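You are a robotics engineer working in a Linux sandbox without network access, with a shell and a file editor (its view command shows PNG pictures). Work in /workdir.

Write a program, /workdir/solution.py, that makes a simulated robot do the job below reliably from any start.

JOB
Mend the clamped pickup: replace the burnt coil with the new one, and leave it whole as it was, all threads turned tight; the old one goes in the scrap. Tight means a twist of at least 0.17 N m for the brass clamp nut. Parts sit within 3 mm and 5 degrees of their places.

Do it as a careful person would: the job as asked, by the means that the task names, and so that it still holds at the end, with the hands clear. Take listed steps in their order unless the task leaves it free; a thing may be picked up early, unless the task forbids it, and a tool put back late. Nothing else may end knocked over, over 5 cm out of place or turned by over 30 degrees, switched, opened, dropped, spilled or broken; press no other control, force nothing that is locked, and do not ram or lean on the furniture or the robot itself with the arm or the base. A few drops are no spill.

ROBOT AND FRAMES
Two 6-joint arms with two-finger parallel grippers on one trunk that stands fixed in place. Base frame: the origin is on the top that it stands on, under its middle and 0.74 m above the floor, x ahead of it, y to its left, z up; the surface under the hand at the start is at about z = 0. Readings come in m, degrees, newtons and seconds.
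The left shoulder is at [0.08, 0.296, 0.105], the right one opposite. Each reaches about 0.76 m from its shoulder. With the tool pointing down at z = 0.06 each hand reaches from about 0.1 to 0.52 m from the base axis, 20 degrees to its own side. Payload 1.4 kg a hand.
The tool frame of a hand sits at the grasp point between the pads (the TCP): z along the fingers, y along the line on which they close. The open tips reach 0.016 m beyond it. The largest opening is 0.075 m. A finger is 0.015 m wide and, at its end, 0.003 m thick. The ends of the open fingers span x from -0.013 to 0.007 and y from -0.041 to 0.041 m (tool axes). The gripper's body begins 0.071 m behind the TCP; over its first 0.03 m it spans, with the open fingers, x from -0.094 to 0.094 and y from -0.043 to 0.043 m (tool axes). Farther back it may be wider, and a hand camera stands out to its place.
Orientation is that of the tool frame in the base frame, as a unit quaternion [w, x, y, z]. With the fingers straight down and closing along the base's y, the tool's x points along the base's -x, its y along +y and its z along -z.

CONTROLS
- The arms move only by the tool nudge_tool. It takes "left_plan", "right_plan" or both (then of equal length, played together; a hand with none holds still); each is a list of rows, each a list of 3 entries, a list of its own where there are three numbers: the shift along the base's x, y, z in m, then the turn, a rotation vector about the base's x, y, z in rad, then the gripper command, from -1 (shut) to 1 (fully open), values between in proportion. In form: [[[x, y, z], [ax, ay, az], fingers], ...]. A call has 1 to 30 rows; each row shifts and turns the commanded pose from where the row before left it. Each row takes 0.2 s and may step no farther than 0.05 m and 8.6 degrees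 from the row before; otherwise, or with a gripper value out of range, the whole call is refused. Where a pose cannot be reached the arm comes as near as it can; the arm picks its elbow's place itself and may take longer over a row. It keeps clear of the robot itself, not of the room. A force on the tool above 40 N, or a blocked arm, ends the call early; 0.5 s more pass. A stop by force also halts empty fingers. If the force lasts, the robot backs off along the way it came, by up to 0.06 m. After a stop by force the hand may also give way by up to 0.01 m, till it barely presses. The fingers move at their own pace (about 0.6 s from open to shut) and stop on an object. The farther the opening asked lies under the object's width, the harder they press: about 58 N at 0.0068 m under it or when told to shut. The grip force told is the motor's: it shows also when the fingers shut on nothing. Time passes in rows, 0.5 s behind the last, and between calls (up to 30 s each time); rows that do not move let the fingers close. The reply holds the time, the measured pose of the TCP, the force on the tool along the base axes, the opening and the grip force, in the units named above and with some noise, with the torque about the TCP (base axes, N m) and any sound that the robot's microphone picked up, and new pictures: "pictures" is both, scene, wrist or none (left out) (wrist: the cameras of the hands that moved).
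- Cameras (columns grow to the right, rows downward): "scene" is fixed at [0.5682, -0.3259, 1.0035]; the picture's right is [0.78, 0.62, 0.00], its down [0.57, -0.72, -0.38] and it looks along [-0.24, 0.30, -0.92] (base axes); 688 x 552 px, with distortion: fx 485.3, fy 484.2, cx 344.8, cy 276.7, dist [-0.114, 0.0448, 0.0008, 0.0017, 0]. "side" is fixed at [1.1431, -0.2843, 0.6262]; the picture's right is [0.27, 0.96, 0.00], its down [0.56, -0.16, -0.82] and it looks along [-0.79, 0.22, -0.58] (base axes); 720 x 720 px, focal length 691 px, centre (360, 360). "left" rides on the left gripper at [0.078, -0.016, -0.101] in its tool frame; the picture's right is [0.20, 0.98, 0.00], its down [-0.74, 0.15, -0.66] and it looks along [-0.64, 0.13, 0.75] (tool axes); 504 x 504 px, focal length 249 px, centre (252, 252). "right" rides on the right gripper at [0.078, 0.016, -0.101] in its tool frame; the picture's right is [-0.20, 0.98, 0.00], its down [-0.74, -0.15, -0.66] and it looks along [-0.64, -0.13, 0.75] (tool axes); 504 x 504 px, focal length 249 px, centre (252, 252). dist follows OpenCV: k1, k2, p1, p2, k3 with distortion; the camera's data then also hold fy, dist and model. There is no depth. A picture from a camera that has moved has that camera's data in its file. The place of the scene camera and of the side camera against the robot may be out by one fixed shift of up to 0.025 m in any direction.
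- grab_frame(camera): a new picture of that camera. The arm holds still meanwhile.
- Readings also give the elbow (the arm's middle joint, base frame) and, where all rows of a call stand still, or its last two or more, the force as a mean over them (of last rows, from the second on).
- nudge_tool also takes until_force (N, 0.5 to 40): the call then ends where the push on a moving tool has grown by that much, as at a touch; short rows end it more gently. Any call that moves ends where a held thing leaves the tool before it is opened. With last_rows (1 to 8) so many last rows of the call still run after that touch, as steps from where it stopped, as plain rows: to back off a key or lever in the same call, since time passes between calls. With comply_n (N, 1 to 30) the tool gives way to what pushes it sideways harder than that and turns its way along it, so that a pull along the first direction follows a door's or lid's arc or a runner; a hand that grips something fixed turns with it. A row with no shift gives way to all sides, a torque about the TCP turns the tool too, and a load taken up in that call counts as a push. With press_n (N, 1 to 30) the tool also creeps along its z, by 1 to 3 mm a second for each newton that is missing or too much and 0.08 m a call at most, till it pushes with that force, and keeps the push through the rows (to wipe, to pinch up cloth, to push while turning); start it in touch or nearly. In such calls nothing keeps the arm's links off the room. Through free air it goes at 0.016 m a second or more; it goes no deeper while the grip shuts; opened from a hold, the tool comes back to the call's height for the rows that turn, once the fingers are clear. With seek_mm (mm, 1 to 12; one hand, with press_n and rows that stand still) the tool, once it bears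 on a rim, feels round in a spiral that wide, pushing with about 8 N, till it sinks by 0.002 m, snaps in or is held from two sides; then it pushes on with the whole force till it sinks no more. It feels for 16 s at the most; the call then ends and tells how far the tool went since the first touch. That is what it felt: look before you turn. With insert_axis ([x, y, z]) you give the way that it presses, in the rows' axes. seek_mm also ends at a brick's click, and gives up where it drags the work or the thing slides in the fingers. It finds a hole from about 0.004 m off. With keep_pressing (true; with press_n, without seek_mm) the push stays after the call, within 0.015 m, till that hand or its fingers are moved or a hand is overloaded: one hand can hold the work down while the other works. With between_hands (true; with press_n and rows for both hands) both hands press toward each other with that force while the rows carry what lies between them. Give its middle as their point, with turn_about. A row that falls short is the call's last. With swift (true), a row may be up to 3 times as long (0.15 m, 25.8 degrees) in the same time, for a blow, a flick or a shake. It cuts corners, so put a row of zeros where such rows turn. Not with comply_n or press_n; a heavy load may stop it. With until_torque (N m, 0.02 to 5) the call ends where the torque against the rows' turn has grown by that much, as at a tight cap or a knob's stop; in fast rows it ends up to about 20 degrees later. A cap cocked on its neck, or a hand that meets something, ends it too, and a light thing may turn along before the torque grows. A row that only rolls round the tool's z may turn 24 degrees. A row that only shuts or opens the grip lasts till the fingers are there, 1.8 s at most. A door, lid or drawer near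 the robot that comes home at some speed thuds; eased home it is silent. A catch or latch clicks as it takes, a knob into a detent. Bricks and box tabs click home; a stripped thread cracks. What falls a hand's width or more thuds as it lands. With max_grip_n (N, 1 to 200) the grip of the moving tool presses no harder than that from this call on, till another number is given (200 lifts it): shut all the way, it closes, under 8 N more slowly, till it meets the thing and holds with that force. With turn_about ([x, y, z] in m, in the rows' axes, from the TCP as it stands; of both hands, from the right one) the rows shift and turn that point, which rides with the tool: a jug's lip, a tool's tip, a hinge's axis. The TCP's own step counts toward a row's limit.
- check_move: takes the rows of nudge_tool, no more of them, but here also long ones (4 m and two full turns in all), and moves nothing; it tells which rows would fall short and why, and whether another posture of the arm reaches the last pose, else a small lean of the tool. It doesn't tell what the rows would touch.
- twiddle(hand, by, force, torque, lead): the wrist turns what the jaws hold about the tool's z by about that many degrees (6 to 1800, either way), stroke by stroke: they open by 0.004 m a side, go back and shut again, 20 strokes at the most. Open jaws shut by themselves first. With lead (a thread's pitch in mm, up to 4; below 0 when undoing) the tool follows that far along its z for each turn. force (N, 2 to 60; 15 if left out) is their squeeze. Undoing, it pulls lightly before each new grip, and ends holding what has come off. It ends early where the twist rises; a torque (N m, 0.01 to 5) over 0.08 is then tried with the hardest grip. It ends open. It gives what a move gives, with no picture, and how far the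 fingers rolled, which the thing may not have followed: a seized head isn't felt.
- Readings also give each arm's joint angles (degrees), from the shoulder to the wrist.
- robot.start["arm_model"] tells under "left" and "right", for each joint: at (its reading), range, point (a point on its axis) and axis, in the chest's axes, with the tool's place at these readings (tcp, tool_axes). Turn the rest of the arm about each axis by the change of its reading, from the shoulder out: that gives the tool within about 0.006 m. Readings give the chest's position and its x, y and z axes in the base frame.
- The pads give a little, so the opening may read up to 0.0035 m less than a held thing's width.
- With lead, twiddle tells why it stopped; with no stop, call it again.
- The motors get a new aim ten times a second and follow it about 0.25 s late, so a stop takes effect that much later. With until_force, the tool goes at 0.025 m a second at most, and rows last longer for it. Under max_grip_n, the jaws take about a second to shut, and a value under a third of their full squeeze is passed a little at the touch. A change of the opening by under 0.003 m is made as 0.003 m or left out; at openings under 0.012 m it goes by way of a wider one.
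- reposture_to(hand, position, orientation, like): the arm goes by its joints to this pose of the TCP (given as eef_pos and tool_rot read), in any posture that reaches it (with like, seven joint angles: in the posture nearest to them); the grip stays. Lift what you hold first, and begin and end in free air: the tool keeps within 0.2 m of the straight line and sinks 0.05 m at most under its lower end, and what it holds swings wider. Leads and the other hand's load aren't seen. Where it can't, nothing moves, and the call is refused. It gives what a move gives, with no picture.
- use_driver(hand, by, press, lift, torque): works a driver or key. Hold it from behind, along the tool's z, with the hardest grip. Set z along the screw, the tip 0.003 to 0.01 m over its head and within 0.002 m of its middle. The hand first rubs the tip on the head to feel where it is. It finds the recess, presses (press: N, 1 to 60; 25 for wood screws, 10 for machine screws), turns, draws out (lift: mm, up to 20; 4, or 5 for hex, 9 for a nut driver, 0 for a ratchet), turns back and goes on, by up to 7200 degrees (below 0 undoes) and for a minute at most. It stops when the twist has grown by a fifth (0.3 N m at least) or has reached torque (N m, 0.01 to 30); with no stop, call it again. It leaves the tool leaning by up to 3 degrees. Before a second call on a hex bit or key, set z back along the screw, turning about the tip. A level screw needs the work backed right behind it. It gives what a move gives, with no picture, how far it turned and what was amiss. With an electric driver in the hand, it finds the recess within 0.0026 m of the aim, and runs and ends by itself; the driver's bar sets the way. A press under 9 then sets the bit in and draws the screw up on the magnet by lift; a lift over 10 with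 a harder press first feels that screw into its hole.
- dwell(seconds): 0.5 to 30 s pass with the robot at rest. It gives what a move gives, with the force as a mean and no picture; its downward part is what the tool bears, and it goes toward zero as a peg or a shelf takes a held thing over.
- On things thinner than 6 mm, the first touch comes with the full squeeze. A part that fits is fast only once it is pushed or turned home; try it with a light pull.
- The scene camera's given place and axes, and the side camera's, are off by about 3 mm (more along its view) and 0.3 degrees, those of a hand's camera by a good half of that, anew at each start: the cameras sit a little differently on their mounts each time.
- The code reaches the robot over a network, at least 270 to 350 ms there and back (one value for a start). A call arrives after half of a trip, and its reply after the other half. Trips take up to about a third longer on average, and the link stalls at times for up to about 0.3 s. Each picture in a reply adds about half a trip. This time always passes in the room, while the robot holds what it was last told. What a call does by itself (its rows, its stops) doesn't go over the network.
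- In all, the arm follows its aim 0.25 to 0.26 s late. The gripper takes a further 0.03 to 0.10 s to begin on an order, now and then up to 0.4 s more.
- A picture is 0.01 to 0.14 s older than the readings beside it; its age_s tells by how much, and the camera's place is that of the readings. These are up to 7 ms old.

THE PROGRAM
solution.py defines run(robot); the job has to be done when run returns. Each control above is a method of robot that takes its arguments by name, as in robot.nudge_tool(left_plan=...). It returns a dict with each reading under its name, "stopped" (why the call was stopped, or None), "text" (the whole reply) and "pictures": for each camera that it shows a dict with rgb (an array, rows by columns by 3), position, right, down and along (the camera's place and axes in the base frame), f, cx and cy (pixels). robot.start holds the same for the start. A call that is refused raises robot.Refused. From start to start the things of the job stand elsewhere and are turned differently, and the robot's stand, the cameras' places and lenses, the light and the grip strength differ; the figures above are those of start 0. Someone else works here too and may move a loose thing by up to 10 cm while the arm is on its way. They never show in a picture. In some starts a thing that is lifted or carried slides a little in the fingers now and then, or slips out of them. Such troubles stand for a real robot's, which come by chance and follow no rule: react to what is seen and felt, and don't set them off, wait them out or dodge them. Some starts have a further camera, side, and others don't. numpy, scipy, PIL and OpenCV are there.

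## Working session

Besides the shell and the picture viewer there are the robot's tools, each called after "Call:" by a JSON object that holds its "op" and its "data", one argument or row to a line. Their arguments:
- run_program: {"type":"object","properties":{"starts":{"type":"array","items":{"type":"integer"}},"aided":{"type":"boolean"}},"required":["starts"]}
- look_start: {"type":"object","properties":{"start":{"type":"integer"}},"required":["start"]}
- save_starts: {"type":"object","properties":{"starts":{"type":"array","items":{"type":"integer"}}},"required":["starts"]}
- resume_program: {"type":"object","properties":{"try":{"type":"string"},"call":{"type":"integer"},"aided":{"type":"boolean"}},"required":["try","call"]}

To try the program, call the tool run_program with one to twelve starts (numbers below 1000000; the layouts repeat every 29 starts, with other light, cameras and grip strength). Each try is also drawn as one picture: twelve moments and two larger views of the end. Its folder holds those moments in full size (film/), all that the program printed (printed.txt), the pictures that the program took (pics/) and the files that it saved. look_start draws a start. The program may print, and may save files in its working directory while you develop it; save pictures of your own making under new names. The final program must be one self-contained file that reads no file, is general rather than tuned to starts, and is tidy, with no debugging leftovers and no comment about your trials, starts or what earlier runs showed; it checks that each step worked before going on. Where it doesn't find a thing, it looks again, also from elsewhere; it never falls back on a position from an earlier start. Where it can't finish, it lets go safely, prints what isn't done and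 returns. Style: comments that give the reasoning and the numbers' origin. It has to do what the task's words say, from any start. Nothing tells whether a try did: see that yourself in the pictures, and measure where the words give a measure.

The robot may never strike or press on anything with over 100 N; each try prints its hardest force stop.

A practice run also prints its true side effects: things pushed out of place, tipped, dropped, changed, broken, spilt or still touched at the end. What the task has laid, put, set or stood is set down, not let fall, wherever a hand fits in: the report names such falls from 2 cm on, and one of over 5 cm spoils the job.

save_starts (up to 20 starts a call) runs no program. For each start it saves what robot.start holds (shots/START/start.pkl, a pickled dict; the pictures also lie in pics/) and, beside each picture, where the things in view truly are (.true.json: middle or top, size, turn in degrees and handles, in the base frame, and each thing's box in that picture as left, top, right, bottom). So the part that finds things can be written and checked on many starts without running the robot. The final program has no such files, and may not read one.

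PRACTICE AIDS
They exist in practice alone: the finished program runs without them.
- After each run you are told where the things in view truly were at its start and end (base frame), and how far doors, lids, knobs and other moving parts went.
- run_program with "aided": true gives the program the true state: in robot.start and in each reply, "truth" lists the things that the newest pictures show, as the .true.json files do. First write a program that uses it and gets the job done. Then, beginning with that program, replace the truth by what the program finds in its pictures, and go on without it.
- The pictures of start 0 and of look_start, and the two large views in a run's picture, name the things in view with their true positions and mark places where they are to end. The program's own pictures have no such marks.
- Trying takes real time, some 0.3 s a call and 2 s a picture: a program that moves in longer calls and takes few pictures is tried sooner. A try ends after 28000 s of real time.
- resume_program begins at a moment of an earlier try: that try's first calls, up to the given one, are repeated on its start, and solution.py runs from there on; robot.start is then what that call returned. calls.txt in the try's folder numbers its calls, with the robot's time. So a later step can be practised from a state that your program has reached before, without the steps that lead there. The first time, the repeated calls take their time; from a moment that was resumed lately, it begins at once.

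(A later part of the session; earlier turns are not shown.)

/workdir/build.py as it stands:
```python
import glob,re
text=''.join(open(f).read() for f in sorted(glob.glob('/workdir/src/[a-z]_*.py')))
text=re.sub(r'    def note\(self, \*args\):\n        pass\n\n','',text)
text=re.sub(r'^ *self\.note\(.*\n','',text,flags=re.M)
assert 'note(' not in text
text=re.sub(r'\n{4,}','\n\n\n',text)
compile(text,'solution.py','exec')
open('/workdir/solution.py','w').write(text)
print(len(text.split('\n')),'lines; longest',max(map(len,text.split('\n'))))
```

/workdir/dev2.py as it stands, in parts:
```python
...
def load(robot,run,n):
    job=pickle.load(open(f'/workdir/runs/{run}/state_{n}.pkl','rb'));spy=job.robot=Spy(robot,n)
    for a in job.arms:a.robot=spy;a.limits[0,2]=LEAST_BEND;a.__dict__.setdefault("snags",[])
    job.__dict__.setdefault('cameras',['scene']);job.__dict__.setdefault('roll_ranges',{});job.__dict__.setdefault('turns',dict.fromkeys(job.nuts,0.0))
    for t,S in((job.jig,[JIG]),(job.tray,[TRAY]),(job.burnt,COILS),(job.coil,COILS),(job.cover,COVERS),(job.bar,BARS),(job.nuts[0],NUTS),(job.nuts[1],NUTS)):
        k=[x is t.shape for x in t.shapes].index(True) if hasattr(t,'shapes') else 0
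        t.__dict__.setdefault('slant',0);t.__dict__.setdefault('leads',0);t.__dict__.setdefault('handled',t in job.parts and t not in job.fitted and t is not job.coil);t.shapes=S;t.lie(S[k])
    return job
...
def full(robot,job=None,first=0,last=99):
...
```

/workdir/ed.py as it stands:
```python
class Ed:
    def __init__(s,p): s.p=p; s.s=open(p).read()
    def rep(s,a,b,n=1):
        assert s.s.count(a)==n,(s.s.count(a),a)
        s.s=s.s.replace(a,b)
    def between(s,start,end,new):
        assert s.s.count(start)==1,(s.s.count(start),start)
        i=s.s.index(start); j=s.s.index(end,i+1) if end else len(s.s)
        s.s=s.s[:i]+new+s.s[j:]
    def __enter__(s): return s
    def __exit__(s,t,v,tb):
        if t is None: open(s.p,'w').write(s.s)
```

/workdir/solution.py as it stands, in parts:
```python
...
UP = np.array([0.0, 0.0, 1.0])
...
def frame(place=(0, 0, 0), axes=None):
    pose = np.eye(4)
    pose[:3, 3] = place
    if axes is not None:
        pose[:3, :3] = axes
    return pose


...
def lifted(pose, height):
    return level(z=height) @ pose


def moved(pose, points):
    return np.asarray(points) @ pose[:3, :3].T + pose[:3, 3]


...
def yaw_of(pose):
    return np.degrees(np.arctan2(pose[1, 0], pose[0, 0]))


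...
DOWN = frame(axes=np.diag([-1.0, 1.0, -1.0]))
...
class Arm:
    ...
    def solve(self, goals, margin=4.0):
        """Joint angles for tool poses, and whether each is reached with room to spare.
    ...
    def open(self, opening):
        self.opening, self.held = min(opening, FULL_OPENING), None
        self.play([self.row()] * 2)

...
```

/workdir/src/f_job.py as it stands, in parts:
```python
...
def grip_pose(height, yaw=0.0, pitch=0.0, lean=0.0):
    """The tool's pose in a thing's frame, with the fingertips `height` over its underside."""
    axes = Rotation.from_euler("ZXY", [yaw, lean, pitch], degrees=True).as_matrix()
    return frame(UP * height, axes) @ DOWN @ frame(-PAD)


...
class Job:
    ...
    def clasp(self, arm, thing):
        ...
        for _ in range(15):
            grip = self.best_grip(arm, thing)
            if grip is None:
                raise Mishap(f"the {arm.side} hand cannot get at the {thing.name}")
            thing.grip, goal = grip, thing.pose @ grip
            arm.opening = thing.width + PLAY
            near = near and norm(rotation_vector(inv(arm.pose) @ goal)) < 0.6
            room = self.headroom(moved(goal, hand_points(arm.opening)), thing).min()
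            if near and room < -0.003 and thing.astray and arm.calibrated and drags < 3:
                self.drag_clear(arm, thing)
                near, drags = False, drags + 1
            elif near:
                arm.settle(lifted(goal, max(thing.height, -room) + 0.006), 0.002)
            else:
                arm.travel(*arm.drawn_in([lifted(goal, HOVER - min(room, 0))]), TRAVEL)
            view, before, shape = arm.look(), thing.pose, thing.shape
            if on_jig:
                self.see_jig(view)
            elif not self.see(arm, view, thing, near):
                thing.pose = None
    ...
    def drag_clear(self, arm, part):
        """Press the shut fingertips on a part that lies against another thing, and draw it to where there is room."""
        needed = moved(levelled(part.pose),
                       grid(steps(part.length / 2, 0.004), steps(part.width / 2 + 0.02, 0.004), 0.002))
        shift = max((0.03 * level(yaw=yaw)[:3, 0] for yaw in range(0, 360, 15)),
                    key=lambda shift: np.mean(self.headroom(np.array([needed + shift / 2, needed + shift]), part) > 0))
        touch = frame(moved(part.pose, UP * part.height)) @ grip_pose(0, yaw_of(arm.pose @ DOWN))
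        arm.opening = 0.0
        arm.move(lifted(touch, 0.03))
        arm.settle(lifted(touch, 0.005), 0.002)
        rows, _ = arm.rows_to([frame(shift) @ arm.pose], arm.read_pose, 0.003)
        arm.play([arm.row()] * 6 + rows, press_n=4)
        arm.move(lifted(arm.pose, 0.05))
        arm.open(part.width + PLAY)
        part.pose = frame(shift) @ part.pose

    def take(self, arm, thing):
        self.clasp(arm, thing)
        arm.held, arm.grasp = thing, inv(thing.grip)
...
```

Call:
{"op": "run_program", "data": {
  "starts": [260,261,262,263,264,265,266,267,268,269],
  "aided": false
}}

```text
start 260: the program ran to its end; ended at 2120 s after 1287 calls; force stops 0; side effects: none; picture: runs/065_start260/film.png
truly, at the start (base frame, m): potting jig middle [0.118, -0.15, 0.033], turned 3.0 degrees; magnet plate middle [0.118, -0.15, 0.028], turned 3.0 degrees; new coil middle [0.327, -0.361, 0.016], turned -5.0 degrees; cream pickup cover middle [0.118, -0.15, 0.034], turned 3.0 degrees; blue clamp bar middle [0.118, -0.15, 0.048], turned 3.0 degrees; brass clamp nut middle [0.056, -0.153, 0.059], turned 3.0 degrees; brass clamp nut middle [0.18, -0.147, 0.059], turned 3.0 degrees; scrap top [0.629, -0.359, 0.004], turned -50.0 degrees; coil board middle [0.344, -0.283, 0.005], turned -55.0 degrees; scrap tray middle [0.629, -0.359, 0.013], turned -50.0 degrees; pickup leaflet middle [0.454, 0.077, 0.133], turned -55.0 degrees; blue cloth middle [-0.09, 0.254, 0.019], its own corners [[-0.117, 0.209, 0.001], [-0.019, 0.2, 0.001], [-0.029, 0.22, 0.063], [-0.159, 0.38, 0.001]], 24% lying open
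truly, at the end (base frame, m): potting jig middle [0.117, -0.144, 0.033], turned -4.0 degrees; magnet plate middle [0.117, -0.144, 0.028], turned -4.0 degrees; new coil middle [0.117, -0.145, 0.031], turned -4.0 degrees; cream pickup cover middle [0.117, -0.145, 0.034], turned -4.0 degrees; blue clamp bar middle [0.118, -0.145, 0.047], turned -4.0 degrees; brass clamp nut middle [0.055, -0.14, 0.058], turned -8.0 degrees; brass clamp nut middle [0.179, -0.148, 0.058], turned 122.0 degrees; burnt coil middle [0.622, -0.35, 0.011], turned 96.0 degrees; scrap top [0.629, -0.359, 0.004], turned -50.0 degrees; coil board middle [0.344, -0.283, 0.005], turned -55.0 degrees; scrap tray middle [0.629, -0.359, 0.013], turned -50.0 degrees; pickup leaflet middle [0.454, 0.077, 0.133], turned -55.0 degrees; blue cloth middle [-0.09, 0.254, 0.019], its own corners [[-0.117, 0.209, 0.001], [-0.019, 0.2, 0.001], [-0.029, 0.22, 0.063], [-0.159, 0.38, 0.001]], 24% lying open
The pickup is mended, and the burnt coil is in the scrap.

start 261: the program ran to its end; ended at 1985 s after 1011 calls; force stops 0; side effects: none; picture: runs/065_start261/film.png
truly, at the start (base frame, m): potting jig middle [0.134, -0.131, 0.033], turned -43.0 degrees; magnet plate middle [0.134, -0.131, 0.028], turned -43.0 degrees; new coil middle [0.553, -0.064, 0.016], turned 44.0 degrees; cream pickup cover middle [0.134, -0.131, 0.034], turned -43.0 degrees; blue clamp bar middle [0.134, -0.131, 0.048], turned -43.0 degrees; brass clamp nut middle [0.089, -0.089, 0.059], turned -43.0 degrees; brass clamp nut middle [0.18, -0.173, 0.059], turned -43.0 degrees; scrap top [0.713, 0.106, 0.004], turned -20.0 degrees; pickup leaflet middle [0.382, 0.345, 0.133], turned -3.0 degrees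; coil board middle [0.454, -0.003, 0.005], turned 9.0 degrees; scrap tray middle [0.713, 0.106, 0.013], turned -20.0 degrees
truly, at the end (base frame, m): potting jig middle [0.134, -0.131, 0.033], turned -46.0 degrees; magnet plate middle [0.134, -0.131, 0.028], turned -46.0 degrees; new coil middle [0.134, -0.131, 0.031], turned 134.0 degrees; cream pickup cover middle [0.134, -0.131, 0.034], turned -47.0 degrees; blue clamp bar middle [0.134, -0.13, 0.047], turned -46.0 degrees; brass clamp nut middle [0.091, -0.087, 0.058], turned -169.0 degrees; brass clamp nut middle [0.177, -0.176, 0.058], turned -43.0 degrees; burnt coil middle [0.69, 0.111, 0.011], turned -109.0 degrees; scrap top [0.713, 0.106, 0.004], turned -20.0 degrees; pickup leaflet middle [0.382, 0.345, 0.133], turned -3.0 degrees; coil board middle [0.454, -0.003, 0.005], turned 9.0 degrees
The pickup is mended, and the burnt coil is in the scrap.

start 262: the program ran to its end; ended at 1973 s after 1021 calls; force stops 0; side effects: none; picture: runs/065_start262/film.png
truly, at the start (base frame, m): potting jig middle [0.194, 0.048, 0.033], turned -51.0 degrees; magnet plate middle [0.194, 0.048, 0.028], turned -51.0 degrees; new coil middle [0.391, -0.051, 0.013], turned 60.0 degrees; cream pickup cover middle [0.194, 0.048, 0.034], turned -51.0 degrees; blue clamp bar middle [0.194, 0.048, 0.048], turned -51.0 degrees; brass clamp nut middle [0.155, 0.096, 0.059], turned -51.0 degrees; brass clamp nut middle [0.234, 0.0, 0.059], turned -51.0 degrees; scrap top [0.788, 0.058, 0.004], turned 19.0 degrees; pickup leaflet middle [0.367, 0.343, 0.133], turned -1.0 degrees; coil board middle [0.53, -0.005, 0.005], turned 0.0 degrees; scrap tray middle [0.788, 0.058, 0.013],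 turned 19.0 degrees
truly, at the end (base frame, m): potting jig middle [0.194, 0.049, 0.033], turned -51.0 degrees; magnet plate middle [0.195, 0.049, 0.028], turned -51.0 degrees; new coil middle [0.195, 0.049, 0.031], turned -52.0 degrees; cream pickup cover middle [0.194, 0.049, 0.034], turned -51.0 degrees; blue clamp bar middle [0.194, 0.05, 0.047], turned -51.0 degrees; brass clamp nut middle [0.155, 0.097, 0.058], turned -95.0 degrees; brass clamp nut middle [0.233, 0.0, 0.058], turned -134.0 degrees; burnt coil middle [0.79, 0.044, 0.019], turned 71.0 degrees; scrap top [0.788, 0.058, 0.004], turned 19.0 degrees; pickup leaflet middle [0.367, 0.343, 0.133], turned -1.0 degrees; coil board middle [0.531, -0.005, 0.005], turned 0.0 degrees
Trying again: the fingers missed the new coil.
Trying again: the fingers missed the new coil.
Trying again: the fingers missed the new coil.
The pickup is mended, and the burnt coil is in the scrap.

start 263: the program ran to its end; ended at 1610 s after 763 calls; force stops 0; side effects: none; picture: runs/065_start263/film.png
truly, at the start (base frame, m): potting jig middle [0.302, 0.216, 0.033], turned -119.0 degrees; magnet plate middle [0.302, 0.216, 0.028], turned -119.0 degrees; new coil middle [0.243, 0.061, 0.016], turned 139.0 degrees; cream pickup cover middle [0.302, 0.216, 0.034], turned -119.0 degrees; blue clamp bar middle [0.302, 0.216, 0.048], turned -119.0 degrees; brass clamp nut middle [0.332, 0.27, 0.059], turned -119.0 degrees; brass clamp nut middle [0.272, 0.162, 0.059], turned -119.0 degrees; scrap top [0.369, -0.284, 0.004], turned -115.0 degrees; scrap tray middle [0.369, -0.284, 0.013], turned -115.0 degrees; pickup leaflet middle [0.609, 0.078, 0.133], turned -85.0 degrees; coil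 board middle [0.294, -0.022, 0.005], turned -89.0 degrees; blue cloth middle [0.366, 0.643, 0.019], its own corners [[0.316, 0.63, 0.001], [0.378, 0.555, 0.001], [0.385, 0.576, 0.063], [0.406, 0.781, 0.001]], 24% lying open
truly, at the end (base frame, m): potting jig middle [0.303, 0.216, 0.033], turned -119.0 degrees; magnet plate middle [0.303, 0.215, 0.028], turned -119.0 degrees; new coil middle [0.304, 0.215, 0.031], turned -119.0 degrees; cream pickup cover middle [0.303, 0.215, 0.034], turned -119.0 degrees; blue clamp bar middle [0.303, 0.214, 0.047], turned -119.0 degrees; brass clamp nut middle [0.333, 0.27, 0.058], turned -122.0 degrees; brass clamp nut middle [0.273, 0.162, 0.058], turned -91.0 degrees; burnt coil middle [0.359, -0.282, 0.011], turned -118.0 degrees; scrap top [0.369, -0.284, 0.004], turned -115.0 degrees; scrap tray middle [0.369, -0.284, 0.013], turned -115.0 degrees; pickup leaflet middle [0.609, 0.078, 0.133], turned -85.0 degrees; coil board middle [0.294, -0.022, 0.005], turned -89.0 degrees; blue cloth middle [0.366, 0.643, 0.019], its own corners [[0.316, 0.63, 0.001], [0.378, 0.555, 0.001], [0.385, 0.576, 0.063], [0.406, 0.781, 0.001]], 24% lying open
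Trying again: the new coil is not where it was.
The pickup is mended, and the burnt coil is in the scrap.

start 264: the program ran to its end; ended at 1763 s after 907 calls; force stops 0; side effects: none; picture: runs/065_start264/film.png
truly, at the start (base frame, m): potting jig middle [0.266, 0.361, 0.033], turned -109.0 degrees; magnet plate middle [0.266, 0.361, 0.028], turned -109.0 degrees; new coil middle [0.223, 0.071, 0.016], turned -89.0 degrees; cream pickup cover middle [0.266, 0.361, 0.034], turned -109.0 degrees; blue clamp bar middle [0.266, 0.361, 0.048], turned -109.0 degrees; brass clamp nut middle [0.286, 0.42, 0.059], turned -109.0 degrees; brass clamp nut middle [0.247, 0.302, 0.059], turned -109.0 degrees; scrap top [0.344, -0.291, 0.004], turned -108.0 degrees; scrap tray middle [0.344, -0.291, 0.013], turned -108.0 degrees; coil board middle [0.305, -0.043, 0.005], turned -88.0 degrees; pickup leaflet middle [0.646, 0.078, 0.133], turned -86.0 degrees; blue cloth middle [0.366, 0.643, 0.019], its own corners [[0.316, 0.63, 0.001], [0.378, 0.555, 0.001], [0.385, 0.576, 0.063], [0.406, 0.781, 0.001]], 24% lying open
truly, at the end (base frame, m): potting jig middle [0.268, 0.361, 0.033], turned -108.0 degrees; magnet plate middle [0.267, 0.361, 0.028], turned -108.0 degrees; cream pickup cover middle [0.268, 0.361, 0.034], turned -108.0 degrees; blue clamp bar middle [0.268, 0.36, 0.047], turned -108.0 degrees; brass clamp nut middle [0.287, 0.42, 0.058], turned -109.0 degrees; brass clamp nut middle [0.249, 0.302, 0.058], turned -126.0 degrees; burnt coil middle [0.35, -0.29, 0.011], turned -116.0 degrees; scrap top [0.345, -0.291, 0.004], turned -108.0 degrees; scrap tray middle [0.345, -0.291, 0.013], turned -108.0 degrees;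 coil board middle [0.305, -0.043, 0.005], turned -88.0 degrees; pickup leaflet middle [0.646, 0.078, 0.133], turned -86.0 degrees; blue cloth middle [0.366, 0.643, 0.019], its own corners [[0.316, 0.63, 0.001], [0.378, 0.555, 0.001], [0.385, 0.576, 0.063], [0.406, 0.781, 0.001]], 24% lying open
The pickup is mended, and the burnt coil is in the scrap.

start 265: the program ran to its end; ended at 1722 s after 859 calls; force stops 0; side effects: none; picture: runs/065_start265/film.png
truly, at the start (base frame, m): potting jig middle [0.285, 0.254, 0.033], turned -128.0 degrees; magnet plate middle [0.285, 0.254, 0.028], turned -128.0 degrees; new coil middle [0.286, 0.097, 0.007], turned -127.0 degrees; cream pickup cover middle [0.285, 0.254, 0.034], turned -128.0 degrees; blue clamp bar middle [0.285, 0.254, 0.048], turned -128.0 degrees; brass clamp nut middle [0.323, 0.303, 0.059], turned -128.0 degrees; brass clamp nut middle [0.247, 0.205, 0.059], turned -128.0 degrees; scrap top [0.355, -0.381, 0.004], turned -88.0 degrees; scrap tray middle [0.355, -0.381, 0.013], turned -88.0 degrees; coil board middle [0.298, -0.135, 0.005], turned -81.0 degrees; blue cloth middle [0.366, 0.543, 0.019], its own corners [[0.316, 0.53, 0.001], [0.378, 0.455, 0.001], [0.385, 0.476, 0.063], [0.406, 0.681, 0.001]], 24% lying open; pickup leaflet middle [0.604, 0.051, 0.133], turned -83.0 degrees; grey t-shirt middle [0.115, 0.556, 0.041], its own corners (two of the hem, then the upper outer ends) [[-0.021, 0.6, 0.002], [0.115, 0.574, 0.001], [0.029, 0.479, 0.003], [0.045, 0.635, 0.001]], the middle of its top edge [0.254, 0.547, 0.009], 13% lying open
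truly, at the end (base frame, m): potting jig middle [0.286, 0.254, 0.033], turned -128.0 degrees; magnet plate middle [0.286, 0.254, 0.028], turned -128.0 degrees; cream pickup cover middle [0.286, 0.253, 0.034], turned -129.0 degrees; blue clamp bar middle [0.286, 0.252, 0.047], turned -128.0 degrees; brass clamp nut middle [0.324, 0.302, 0.058], turned -122.0 degrees; brass clamp nut middle [0.247, 0.205, 0.058], turned -143.0 degrees; burnt coil middle [0.362, -0.382, 0.011], turned 90.0 degrees; scrap top [0.358, -0.38, 0.004], turned -88.0 degrees; scrap tray middle [0.358, -0.38, 0.013], turned -88.0 degrees; coil board middle [0.298, -0.136, 0.005], turned -81.0 degrees; blue cloth middle [0.366, 0.543, 0.019], its own corners [[0.316, 0.53, 0.001], [0.378, 0.455, 0.001], [0.385, 0.476, 0.063], [0.406, 0.681, 0.001]], 24% lying open; pickup leaflet middle [0.604, 0.051, 0.133], turned -83.0 degrees; grey t-shirt middle [0.115, 0.556, 0.041], its own corners (two of the hem, then the upper outer ends) [[-0.021, 0.6, 0.002], [0.115, 0.574, 0.001], [0.029, 0.479, 0.003], [0.045, 0.635, 0.001]], the middle of its top edge [0.254, 0.547, 0.009], 13% lying open
The pickup is mended, and the burnt coil is in the scrap.

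start 266: the program ran to its end; ended at 1664 s after 798 calls; force stops 0; side effects: none; picture: runs/065_start266/film.png
truly, at the start (base frame, m): potting jig middle [0.188, 0.111, 0.033], turned -27.0 degrees; magnet plate middle [0.188, 0.111, 0.028], turned -27.0 degrees; new coil middle [0.276, -0.197, 0.016], turned -12.0 degrees; cream pickup cover middle [0.188, 0.111, 0.034], turned -27.0 degrees; blue clamp bar middle [0.188, 0.111, 0.048], turned -27.0 degrees; brass clamp nut middle [0.133, 0.139, 0.059], turned -27.0 degrees; brass clamp nut middle [0.243, 0.082, 0.059], turned -27.0 degrees; scrap top [0.399, -0.37, 0.004], turned -76.0 degrees; scrap tray middle [0.399, -0.37, 0.013], turned -76.0 degrees; coil board middle [0.301, -0.12, 0.005], turned -94.0 degrees; blue cloth middle [0.366, 0.543, 0.019], its own corners [[0.316, 0.53, 0.001], [0.378, 0.455, 0.001], [0.385, 0.476, 0.063], [0.406, 0.681, 0.001]], 24% lying open; pickup leaflet middle [0.604, 0.07, 0.133], turned -94.0 degrees; grey t-shirt middle [0.115, 0.556, 0.041], its own corners (two of the hem, then the upper outer ends) [[-0.021, 0.6, 0.002], [0.115, 0.574, 0.001], [0.029, 0.479, 0.003], [0.045, 0.635, 0.001]], the middle of its top edge [0.254, 0.547, 0.009], 13% lying open
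truly, at the end (base frame, m): potting jig middle [0.187, 0.113, 0.033], turned -29.0 degrees; magnet plate middle [0.187, 0.114, 0.028], turned -29.0 degrees; cream pickup cover middle [0.188, 0.114, 0.034], turned -29.0 degrees; blue clamp bar middle [0.188, 0.114, 0.047], turned -29.0 degrees; brass clamp nut middle [0.133, 0.143, 0.058], turned -9.0 degrees; brass clamp nut middle [0.242, 0.084, 0.058], turned -97.0 degrees; burnt coil middle [0.401, -0.371, 0.011], turned -70.0 degrees; scrap top [0.399, -0.37, 0.004], turned -76.0 degrees; scrap tray middle [0.399, -0.37, 0.013], turned -76.0 degrees; coil board middle [0.301, -0.12, 0.005], turned -94.0 degrees; blue cloth middle [0.366, 0.543, 0.019], its own corners [[0.316, 0.53, 0.001], [0.378, 0.455, 0.001], [0.385, 0.476, 0.063], [0.406, 0.681, 0.001]], 24% lying open; pickup leaflet middle [0.604, 0.07, 0.133], turned -94.0 degrees; grey t-shirt middle [0.115, 0.556, 0.041], its own corners (two of the hem, then the upper outer ends) [[-0.021, 0.6, 0.002], [0.115, 0.574, 0.001], [0.029, 0.479, 0.003], [0.045, 0.635, 0.001]], the middle of its top edge [0.254, 0.547, 0.009], 13% lying open
Trying again: the clamp nut slipped out of the fingers.
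The pickup is mended, and the burnt coil is in the scrap.

start 267: the program ran to its end; ended at 1784 s after 912 calls; force stops 0; side effects: none; picture: runs/065_start267/film.png
truly, at the start (base frame, m): potting jig middle [0.232, 0.341, 0.033], turned -63.0 degrees; magnet plate middle [0.232, 0.341, 0.028], turned -63.0 degrees; new coil middle [0.22, 0.071, 0.014], turned 65.0 degrees; cream pickup cover middle [0.232, 0.341, 0.034], turned -63.0 degrees; blue clamp bar middle [0.232, 0.341, 0.048], turned -63.0 degrees; brass clamp nut middle [0.204, 0.396, 0.059], turned -63.0 degrees; brass clamp nut middle [0.26, 0.285, 0.059], turned -63.0 degrees; scrap top [0.344, -0.3, 0.004], turned -84.0 degrees; scrap tray middle [0.344, -0.3, 0.013], turned -84.0 degrees; pickup leaflet middle [0.609, 0.188, 0.133], turned -95.0 degrees; coil board middle [0.301, -0.057, 0.005], turned -84.0 degrees; blue cloth middle [0.366, 0.643, 0.019], its own corners [[0.316, 0.63, 0.001], [0.378, 0.555, 0.001], [0.385, 0.576, 0.063], [0.406, 0.781, 0.001]], 24% lying open
truly, at the end (base frame, m): potting jig middle [0.234, 0.342, 0.033], turned -66.0 degrees; magnet plate middle [0.235, 0.342, 0.028], turned -66.0 degrees; cream pickup cover middle [0.235, 0.342, 0.034], turned -67.0 degrees; blue clamp bar middle [0.235, 0.342, 0.047], turned -67.0 degrees; brass clamp nut middle [0.209, 0.399, 0.058], turned -51.0 degrees; brass clamp nut middle [0.259, 0.285, 0.058], turned -18.0 degrees; burnt coil middle [0.343, -0.3, 0.011], turned -75.0 degrees; scrap top [0.344, -0.3, 0.004], turned -84.0 degrees; scrap tray middle [0.344, -0.3, 0.013], turned -84.0 degrees; pickup leaflet middle [0.609, 0.188, 0.133], turned -95.0 degrees; coil board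 middle [0.301, -0.057, 0.005], turned -84.0 degrees; blue cloth middle [0.366, 0.643, 0.019], its own corners [[0.316, 0.63, 0.001], [0.378, 0.555, 0.001], [0.385, 0.576, 0.063], [0.406, 0.781, 0.001]], 24% lying open
The pickup is mended, and the burnt coil is in the scrap.

start 268: the program ran to its end; ended at 1685 s after 802 calls; force stops 0; side effects: none; picture: runs/065_start268/film.png
truly, at the start (base frame, m): potting jig middle [0.199, -0.118, 0.033], turned 41.0 degrees; magnet plate middle [0.199, -0.118, 0.028], turned 41.0 degrees; new coil middle [0.333, -0.003, 0.007], turned 120.0 degrees; cream pickup cover middle [0.199, -0.118, 0.034], turned 41.0 degrees; blue clamp bar middle [0.199, -0.118, 0.048], turned 41.0 degrees; brass clamp nut middle [0.152, -0.158, 0.059], turned 41.0 degrees; brass clamp nut middle [0.246, -0.078, 0.059], turned 41.0 degrees; scrap top [0.8, 0.07, 0.004], turned 3.0 degrees; pickup leaflet middle [0.404, 0.333, 0.133], turned -7.0 degrees; coil board middle [0.54, -0.001, 0.005], turned 8.0 degrees
truly, at the end (base frame, m): potting jig middle [0.198, -0.118, 0.033], turned 40.0 degrees; magnet plate middle [0.199, -0.118, 0.028], turned 40.0 degrees; new coil middle [0.199, -0.119, 0.031], turned -140.0 degrees; cream pickup cover middle [0.199, -0.118, 0.034], turned 40.0 degrees; blue clamp bar middle [0.198, -0.119, 0.047], turned 40.0 degrees; brass clamp nut middle [0.151, -0.158, 0.058], turned 134.0 degrees; brass clamp nut middle [0.246, -0.078, 0.058], turned 126.0 degrees; burnt coil middle [0.772, 0.06, 0.011], turned 92.0 degrees; scrap top [0.8, 0.07, 0.004], turned 3.0 degrees; pickup leaflet middle [0.404, 0.333, 0.133], turned -7.0 degrees; coil board middle [0.54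, -0.001, 0.005], turned 8.0 degrees
The pickup is mended, and the burnt coil is in the scrap.

start 269: the program ran to its end; ended at 1715 s after 834 calls; force stops 0; side effects: none; picture: runs/065_start269/film.png
truly, at the start (base frame, m): potting jig middle [0.184, -0.13, 0.033], turned -6.0 degrees; magnet plate middle [0.184, -0.13, 0.028], turned -6.0 degrees; new coil middle [0.555, -0.076, 0.016], turned -56.0 degrees; cream pickup cover middle [0.184, -0.13, 0.034], turned -6.0 degrees; blue clamp bar middle [0.184, -0.13, 0.048], turned -6.0 degrees; brass clamp nut middle [0.123, -0.123, 0.059], turned -6.0 degrees; brass clamp nut middle [0.246, -0.137, 0.059], turned -6.0 degrees; scrap top [0.735, 0.104, 0.004], turned 24.0 degrees; pickup leaflet middle [0.356, 0.361, 0.133], turned -2.0 degrees; coil board middle [0.468, 0.003, 0.005], turned -13.0 degrees; scrap tray middle [0.735, 0.104, 0.013], turned 24.0 degrees
truly, at the end (base frame, m): potting jig middle [0.184, -0.131, 0.033], turned -7.0 degrees; magnet plate middle [0.184, -0.131, 0.028], turned -7.0 degrees; new coil middle [0.184, -0.131, 0.031], turned 173.0 degrees; cream pickup cover middle [0.185, -0.131, 0.034], turned -7.0 degrees; blue clamp bar middle [0.185, -0.13, 0.047], turned -7.0 degrees; brass clamp nut middle [0.122, -0.123, 0.058], turned 32.0 degrees; brass clamp nut middle [0.246, -0.138, 0.058], turned -169.0 degrees; burnt coil middle [0.729, 0.085, 0.011], turned -108.0 degrees; scrap top [0.73, 0.104, 0.004], turned 22.0 degrees; pickup leaflet middle [0.356, 0.361, 0.133], turned -2.0 degrees; coil board middle [0.468, 0.003, 0.005], turned -13.0 degrees; scrap tray middle [0.73, 0.104, 0.013], turned 22.0 degrees
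Trying again: the clamp bar slipped out of the fingers.
Trying again: the clamp nut slipped out of the fingers.
The pickup is mended, and the burnt coil is in the scrap.
```

View /workdir/runs/065_start262/film.png

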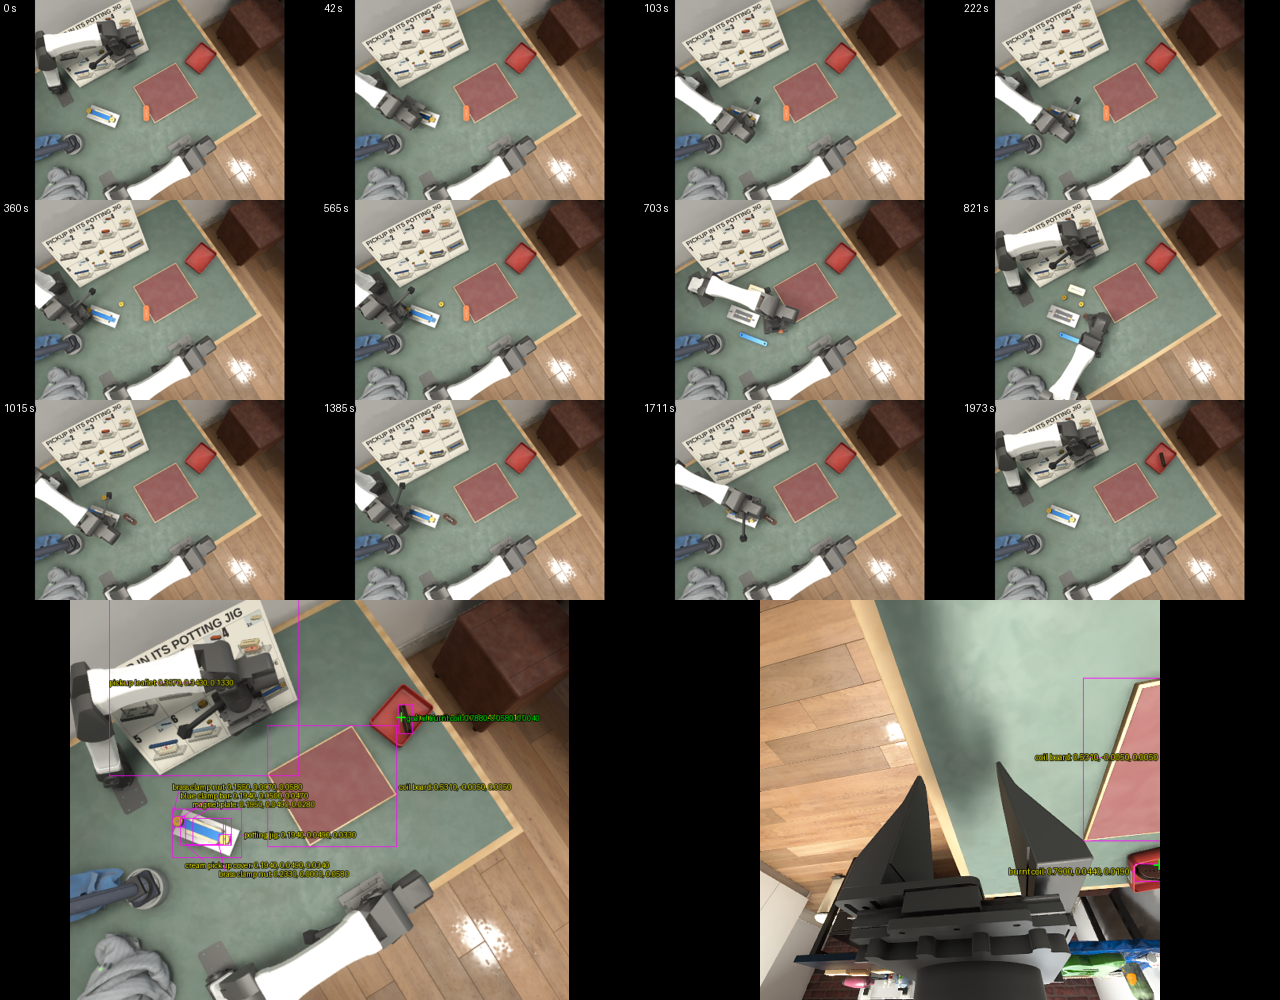

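```bash
cd /workdir && cp solution.py sol_065.py; ls runs/065_start262/pics | grep -c png; ls runs/065_start262/pics | grep png | sed -n '1,3p'; python3 - <<'E'
import json,glob
fs=sorted(glob.glob('/workdir/runs/065_start262/pics/*.json'),key=lambda f:int(f.split('/')[-1].split('_')[0]))
for f in fs[60:150]:
    d=json.load(open(f));n=f.split('/')[-1][:-5]
    print(n,[round(x,2) for x in d['position'][:3]] if 'position' in d else list(d)[:6],end='; ')
E
```

```text
204
000_left.png
000_right.png
000_scene.png
292_left [0.26, 0.19, 0.16]; 295_left [0.14, 0.1, 0.2]; 298_left [0.14, 0.1, 0.17]; 303_left [0.14, 0.11, 0.16]; 304_scene [0.38, -0.18, 1.01]; 307_left [0.26, 0.01, 0.15]; 312_left [0.26, 0.01, 0.16]; 313_scene [0.38, -0.18, 1.01]; 314_side [-0.18, -0.24, 0.65]; 317_left [0.19, 0.15, 0.26]; 318_scene [0.38, -0.18, 1.01]; 326_left [0.44, 0.08, 0.1]; 329_left [0.4, 0.06, 0.11]; 332_left [0.4, 0.03, 0.11]; 336_left [0.4, 0.02, 0.11]; 343_scene [0.38, -0.18, 1.01]; 344_side [-0.18, -0.24, 0.65]; 351_right [0.28, -0.18, 0.14]; 355_right [0.29, -0.15, 0.14]; 369_left [0.14, 0.11, 0.23]; 376_right [0.28, -0.19, 0.12]; 380_right [0.27, -0.19, 0.09]; 388_scene [0.38, -0.18, 1.01]; 389_side [-0.18, -0.24, 0.65]; 393_right [0.28, -0.19, 0.12]; 397_right [0.27, -0.19, 0.09]; 404_right [0.27, -0.2, 0.09]; 405_scene [0.38, -0.18, 1.01]; 408_right [0.31, -0.08, 0.1]; 412_right [0.31, -0.09, 0.11]; 419_left [0.36, -0.05, 0.18]; 422_left [0.37, -0.04, 0.14]; 428_left [0.37, -0.04, 0.13]; 433_left [0.14, 0.11, 0.21]; 438_left [0.14, 0.1, 0.17]; 443_left [0.14, 0.1, 0.17]; 445_left [0.14, 0.1, 0.16]; 448_left [0.14, 0.1, 0.16]; 451_left [0.14, 0.1, 0.18]; 455_left [0.26, 0.19, 0.18]; 458_left [0.26, 0.19, 0.15]; 462_left [0.26, 0.19, 0.13]; 465_left [0.13, 0.11, 0.2]; 471_left [0.14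, 0.11, 0.16]; 476_left [0.14, 0.11, 0.17]; 480_left [0.14, 0.11, 0.17]; 482_left [0.14, 0.11, 0.15]; 486_left [0.14, 0.11, 0.15]; 489_left [0.14, 0.1, 0.17]; 493_left [0.12, -0.02, 0.18]; 497_left [0.13, -0.02, 0.14]; 503_left [0.13, -0.02, 0.15]; 506_left [0.13, 0.11, 0.2]; 512_left [0.14, 0.11, 0.19]; 517_left [0.14, 0.1, 0.2]; 519_left [0.14, 0.1, 0.17]; 523_left [0.14, 0.11, 0.17]; 526_left [0.14, 0.11, 0.19]; 530_left [0.24, 0.11, 0.18]; 533_left [0.24, 0.11, 0.14]; 538_left [0.24, 0.11, 0.14]; 542_left [0.29, 0.08, 0.19]; 545_left [0.29, 0.07, 0.19]; 551_left [0.29, 0.07, 0.19]; 553_left [0.29, 0.07, 0.18]; 559_left [0.29, 0.08, 0.19]; 564_left [0.29, 0.08, 0.19]; 566_left [0.29, 0.08, 0.18]; 572_left [0.29, 0.08, 0.19]; 577_left [0.3, 0.07, 0.19]; 582_left [0.29, 0.08, 0.19]; 584_left [0.29, 0.08, 0.18]; 587_left [0.29, 0.07, 0.19]; 589_left [0.21, -0.06, 0.2]; 591_left [0.21, -0.06, 0.18]; 598_left [0.21, -0.07, 0.18]; 604_left [0.21, -0.07, 0.18]; 612_left [0.21, -0.07, 0.18]; 619_left [0.21, -0.06, 0.18]; 625_left [0.21, -0.07, 0.18]; 632_left [0.2, -0.07, 0.18]; 638_left [0.21, -0.07, 0.18]; 646_left [0.21, -0.07, 0.18]; 652_left [0.21, -0.07, 0.18]; 656_left [0.18, 0.19, 0.17]; 659_left [0.18, 0.19, 0.14]; 664_left [0.19, 0.19, 0.14]; 668_left [0.21, 0.17, 0.2]; 673_left [0.21, 0.17, 0.19]; 678_left [0.21, 0.17, 0.19]; 
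```

```bash
cd /workdir && python3 - <<'E'
import cv2,numpy as np
names='329_left 332_left 336_left 343_scene 351_right 355_right 376_right 380_right 388_scene 393_right 397_right 404_right'.split()
ims=[]
for n in names:
    im=cv2.imread(f'runs/065_start262/pics/{n}.png')
    im=cv2.resize(im[200:380,220:420],(320,288),interpolation=cv2.INTER_CUBIC) if 'scene' in n else cv2.resize(im[30:390,50:450],(320,288))
    cv2.putText(im,n,(4,16),0,0.55,(0,255,255),2);ims.append(im)
cv2.imwrite('m262.png',np.vstack([np.hstack(ims[i:i+4]) for i in(0,4,8)]))
E
sed -n '326,404p' runs/065_start262/calls.txt | awk '{printf "%s:%s:%s ",$1,$2,substr($4,1,1)}'
```

```text
326:756.5:n 327:756.8:g 328:768.3:n 329:771.2:n 330:771.5:c 331:772.0:c 332:774.9:n 333:779.0:n 334:779.3:g 335:781.2:c 336:782.9:n 337:783.2:g 338:786.4:n 339:787.6:n 340:789.1:n 341:790.4:n 342:793.5:n 343:794.9:n 344:797.6:n 345:797.9:g 346:799.6:g 347:801.6:c 348:802.0:c 349:803.6:n 350:803.9:g 351:805.9:c 352:807.6:n 353:808.9:n 354:809.2:g 355:812.6:n 356:813.9:n 357:815.1:n 358:816.4:n 359:818.5:n 360:820.4:n 361:820.7:g 362:821.3:g 363:822.7:c 364:825.4:n 365:825.8:g 366:829.3:n 367:830.7:n 368:832.5:n 369:832.9:g 370:837.8:n 371:840.6:n 372:841.1:c 373:841.5:c 374:844.4:n 375:848.9:n 376:849.2:g 377:849.9:c 378:851.6:n 379:852.2:g 380:853.9:n 381:855.2:n 382:856.4:n 383:858.9:n 384:860.7:n 385:861.0:g 386:861.7:c 387:868.8:n 388:870.3:n 389:870.6:g 390:872.6:n 391:873.9:n 392:875.2:n 393:876.4:n 394:876.8:g 395:878.4:n 396:879.6:n 397:880.9:n 398:882.2:n 399:882.5:g 400:885.4:n 401:885.7:g 402:887.3:n 403:888.5:n 404:888.9:g 
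```

View /workdir/m262.png

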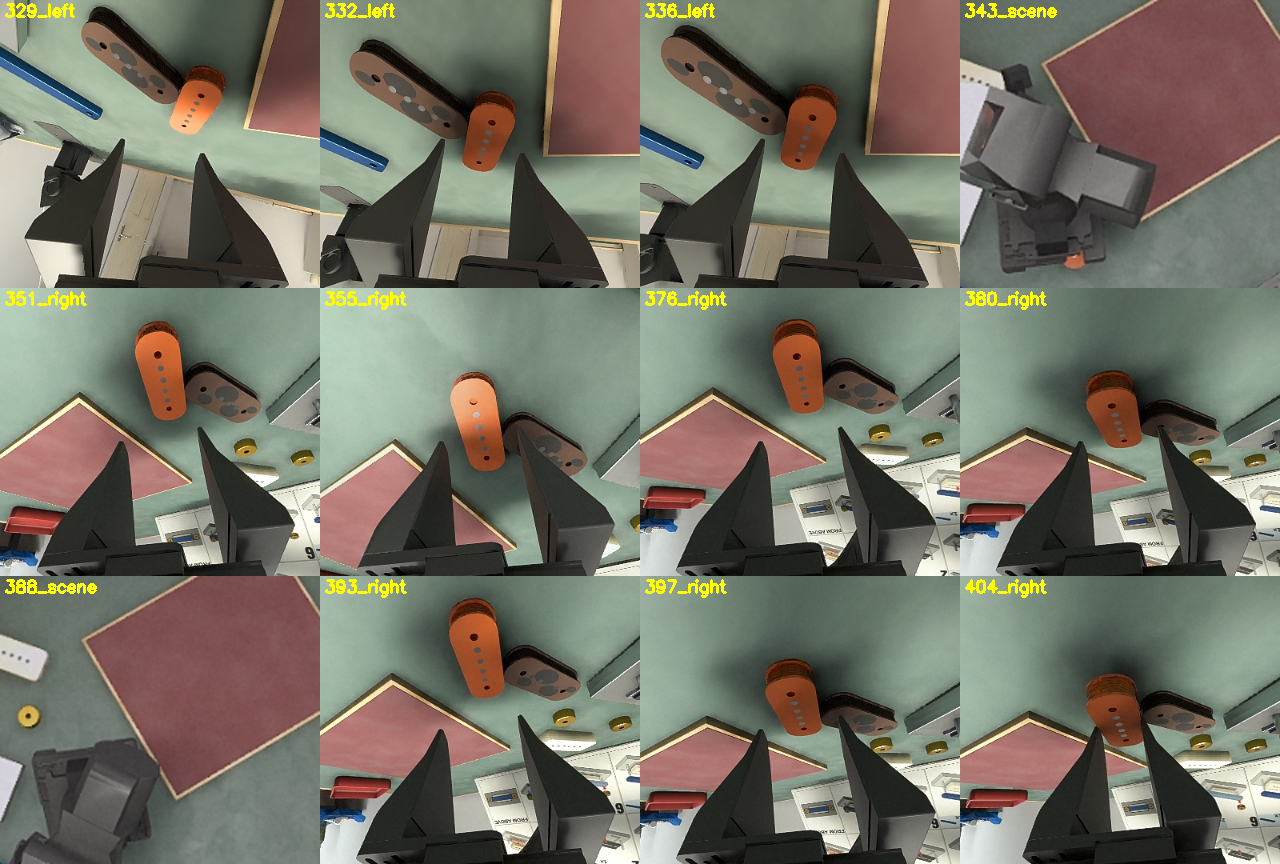

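```bash
cd /workdir && python3 - <<'E'
from ed import Ed
with Ed('src/f_job.py') as e:
    e.rep('''            if near and room < -0.003 and thing.astray and arm.calibrated and drags < 3:
                self.drag_clear(arm, thing)
                near, drags = False, drags + 1
''','''            if near and room < -0.003 and not on_jig and drags < 3 and self.drag_clear(arm, thing):
                near, drags = False, drags + 1
''')
    e.rep('''        """Press the shut fingertips on a part that lies against another thing, and draw it to where there is room."""
''','''        """Press the shut fingertips on a part that lies against another thing, and draw it to where there is room.

        That takes a calibrated arm and an upright hand; returns whether it was done.
        """
        touch = frame(moved(part.pose, UP * part.height)) @ grip_pose(0, yaw_of(arm.pose @ DOWN))
        if not (arm.calibrated and arm.solve([touch, lifted(touch, 0.05)], 0)[1].all()):
            return False
''')
    e.rep('''        touch = frame(moved(part.pose, UP * part.height)) @ grip_pose(0, yaw_of(arm.pose @ DOWN))
        arm.opening = 0.0
''','''        arm.opening = 0.0
''')
    e.rep('''        part.pose = frame(shift) @ part.pose

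''','''        part.pose = frame(shift) @ part.pose
        return True

''')
E
sed -n '/def drag_clear/,/def take/p' src/f_job.py
cat > stub_262.py <<'E'
import sys;sys.path.insert(0,'/workdir')
from dev2 import *
def run(robot): full(robot,last=6)
E
cp stub_262.py solution.py
```

```text
    def drag_clear(self, arm, part):
        """Press the shut fingertips on a part that lies against another thing, and draw it to where there is room.

        That takes a calibrated arm and an upright hand; returns whether it was done.
        """
        touch = frame(moved(part.pose, UP * part.height)) @ grip_pose(0, yaw_of(arm.pose @ DOWN))
        if not (arm.calibrated and arm.solve([touch, lifted(touch, 0.05)], 0)[1].all()):
            return False
        needed = moved(levelled(part.pose),
                       grid(steps(part.length / 2, 0.004), steps(part.width / 2 + 0.02, 0.004), 0.002))
        shift = max((0.03 * level(yaw=yaw)[:3, 0] for yaw in range(0, 360, 15)),
                    key=lambda shift: np.mean(self.headroom(np.array([needed + shift / 2, needed + shift]), part) > 0))
        arm.opening = 0.0
        arm.move(lifted(touch, 0.03))
        arm.settle(lifted(touch, 0.005), 0.002)
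        rows, _ = arm.rows_to([frame(shift) @ arm.pose], arm.read_pose, 0.003)
        arm.play([arm.row()] * 6 + rows, press_n=4)
        arm.move(lifted(arm.pose, 0.05))
        arm.open(part.width + PLAY)
        part.pose = frame(shift) @ part.pose
        return True

    def take(self, arm, thing):
```

Call:
{"op": "run_program", "data": {
  "starts": [262],
  "aided": true
}}

```text
start 262: the program ran to its end; ended at 736 s after 323 calls; force stops 0; side effects: none; picture: runs/066_start262/film.png
truly, at the start (base frame, m): potting jig middle [0.194, 0.048, 0.033], turned -51.0 degrees; magnet plate middle [0.194, 0.048, 0.028], turned -51.0 degrees; new coil middle [0.391, -0.051, 0.013], turned 60.0 degrees; cream pickup cover middle [0.194, 0.048, 0.034], turned -51.0 degrees; blue clamp bar middle [0.194, 0.048, 0.048], turned -51.0 degrees; brass clamp nut middle [0.155, 0.096, 0.059], turned -51.0 degrees; brass clamp nut middle [0.234, 0.0, 0.059], turned -51.0 degrees; scrap top [0.788, 0.058, 0.004], turned 19.0 degrees; pickup leaflet middle [0.367, 0.343, 0.133], turned -1.0 degrees; coil board middle [0.53, -0.005, 0.005], turned 0.0 degrees; scrap tray middle [0.788, 0.058, 0.013], turned 19.0 degrees
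truly, at the end (base frame, m): potting jig middle [0.194, 0.048, 0.033], turned -51.0 degrees; magnet plate middle [0.194, 0.048, 0.028], turned -51.0 degrees; new coil middle [0.194, 0.048, 0.032], turned 129.0 degrees; cream pickup cover middle [0.306, 0.145, 0.009], turned -51.0 degrees; blue clamp bar middle [0.182, -0.076, 0.005], turned -51.0 degrees; brass clamp nut middle [0.23, 0.146, 0.006], turned 178.0 degrees; brass clamp nut middle [0.29, 0.07, 0.006], turned -176.0 degrees; burnt coil middle [0.349, 0.025, 0.007], turned -51.0 degrees; scrap top [0.788, 0.058, 0.004], turned 19.0 degrees; pickup leaflet middle [0.367, 0.343, 0.133], turned -1.0 degrees; coil board middle [0.53, -0.005, 0.005], turned 0.0 degrees
done
```

```bash
cd /workdir && python3 build.py; grep -n -E "see new coil|drag|MISHAP|truth|see burnt" runs/066_start262/log.txt | tail -n 14 | cut -c1-160; python3 - <<'E'
import cv2,numpy as np,glob
fs=sorted(glob.glob('/workdir/runs/065_start262/pics/*_scene.png'))
print([f.split('/')[-1] for f in fs])
ims=[]
for n in '304_scene 313_scene 318_scene'.split():
    im=cv2.resize(cv2.imread(f'runs/065_start262/pics/{n}.png')[200:400,180:420],(360,300),interpolation=cv2.INTER_CUBIC);cv2.putText(im,n,(4,16),0,0.55,(0,255,255),2);ims.append(im)
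im=cv2.resize(cv2.imread('runs/065_start262/pics/326_left.png')[:420],(360,300));cv2.putText(im,'326_left',(4,16),0,0.55,(0,255,255),2);ims.append(im)
cv2.imwrite('m262.png',np.hstack(ims))
E
```

```text
1874 lines; longest 120
285:      truth potting jig [0.194, 0.048, 0.033] -51.0 0 [0.16, 0.07, 0.066]
286:      truth cream pickup cover [0.306, 0.145, 0.009] -51.0 0 [0.088, 0.038, 0.018]
302:   [272] see burnt coil 1.12 at [360.2  30.2   0.4] yaw 130.0 tilt 0.1
303:      truth potting jig [0.194, 0.048, 0.033] -51.0 0 [0.16, 0.07, 0.066]
304:      truth new coil [0.391, -0.051, 0.013] 60.0 15 [0.079, 0.03, 0.013]
305:      truth burnt coil [0.349, 0.025, 0.007] -51.0 0 [0.079, 0.03, 0.013]
306:      truth coil board [0.53, -0.005, 0.005] 0.0 0 [0.26, 0.22, 0.009]
316:   [286] see new coil 1.07 at [403.7 -45.8   6.8] yaw 60.7 tilt 13.5
318:   [289] see new coil 1.20 at [404.8 -45.    7.4] yaw 60.6 tilt 13.6
321:   [293] see new coil 1.20 at [405.  -44.7   7.1] yaw 60.7 tilt 13.7
359:      truth potting jig [0.194, 0.048, 0.033] -51.0 0 [0.16, 0.07, 0.066]
360:      truth new coil [0.194, 0.048, 0.032] 129.0 0 [0.079, 0.03, 0.013]
361:      truth burnt coil [0.349, 0.025, 0.007] -51.0 0 [0.079, 0.03, 0.013]
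362:      truth coil board [0.53, -0.005, 0.005] 0.0 0 [0.26, 0.22, 0.009]
['000_scene.png', '001_scene.png', '1053_scene.png', '141_scene.png', '246_scene.png', '265_scene.png', '285_scene.png', '304_scene.png', '313_scene.png', '318_scene.png', '343_scene.png', '388_scene.png', '405_scene.png']
```

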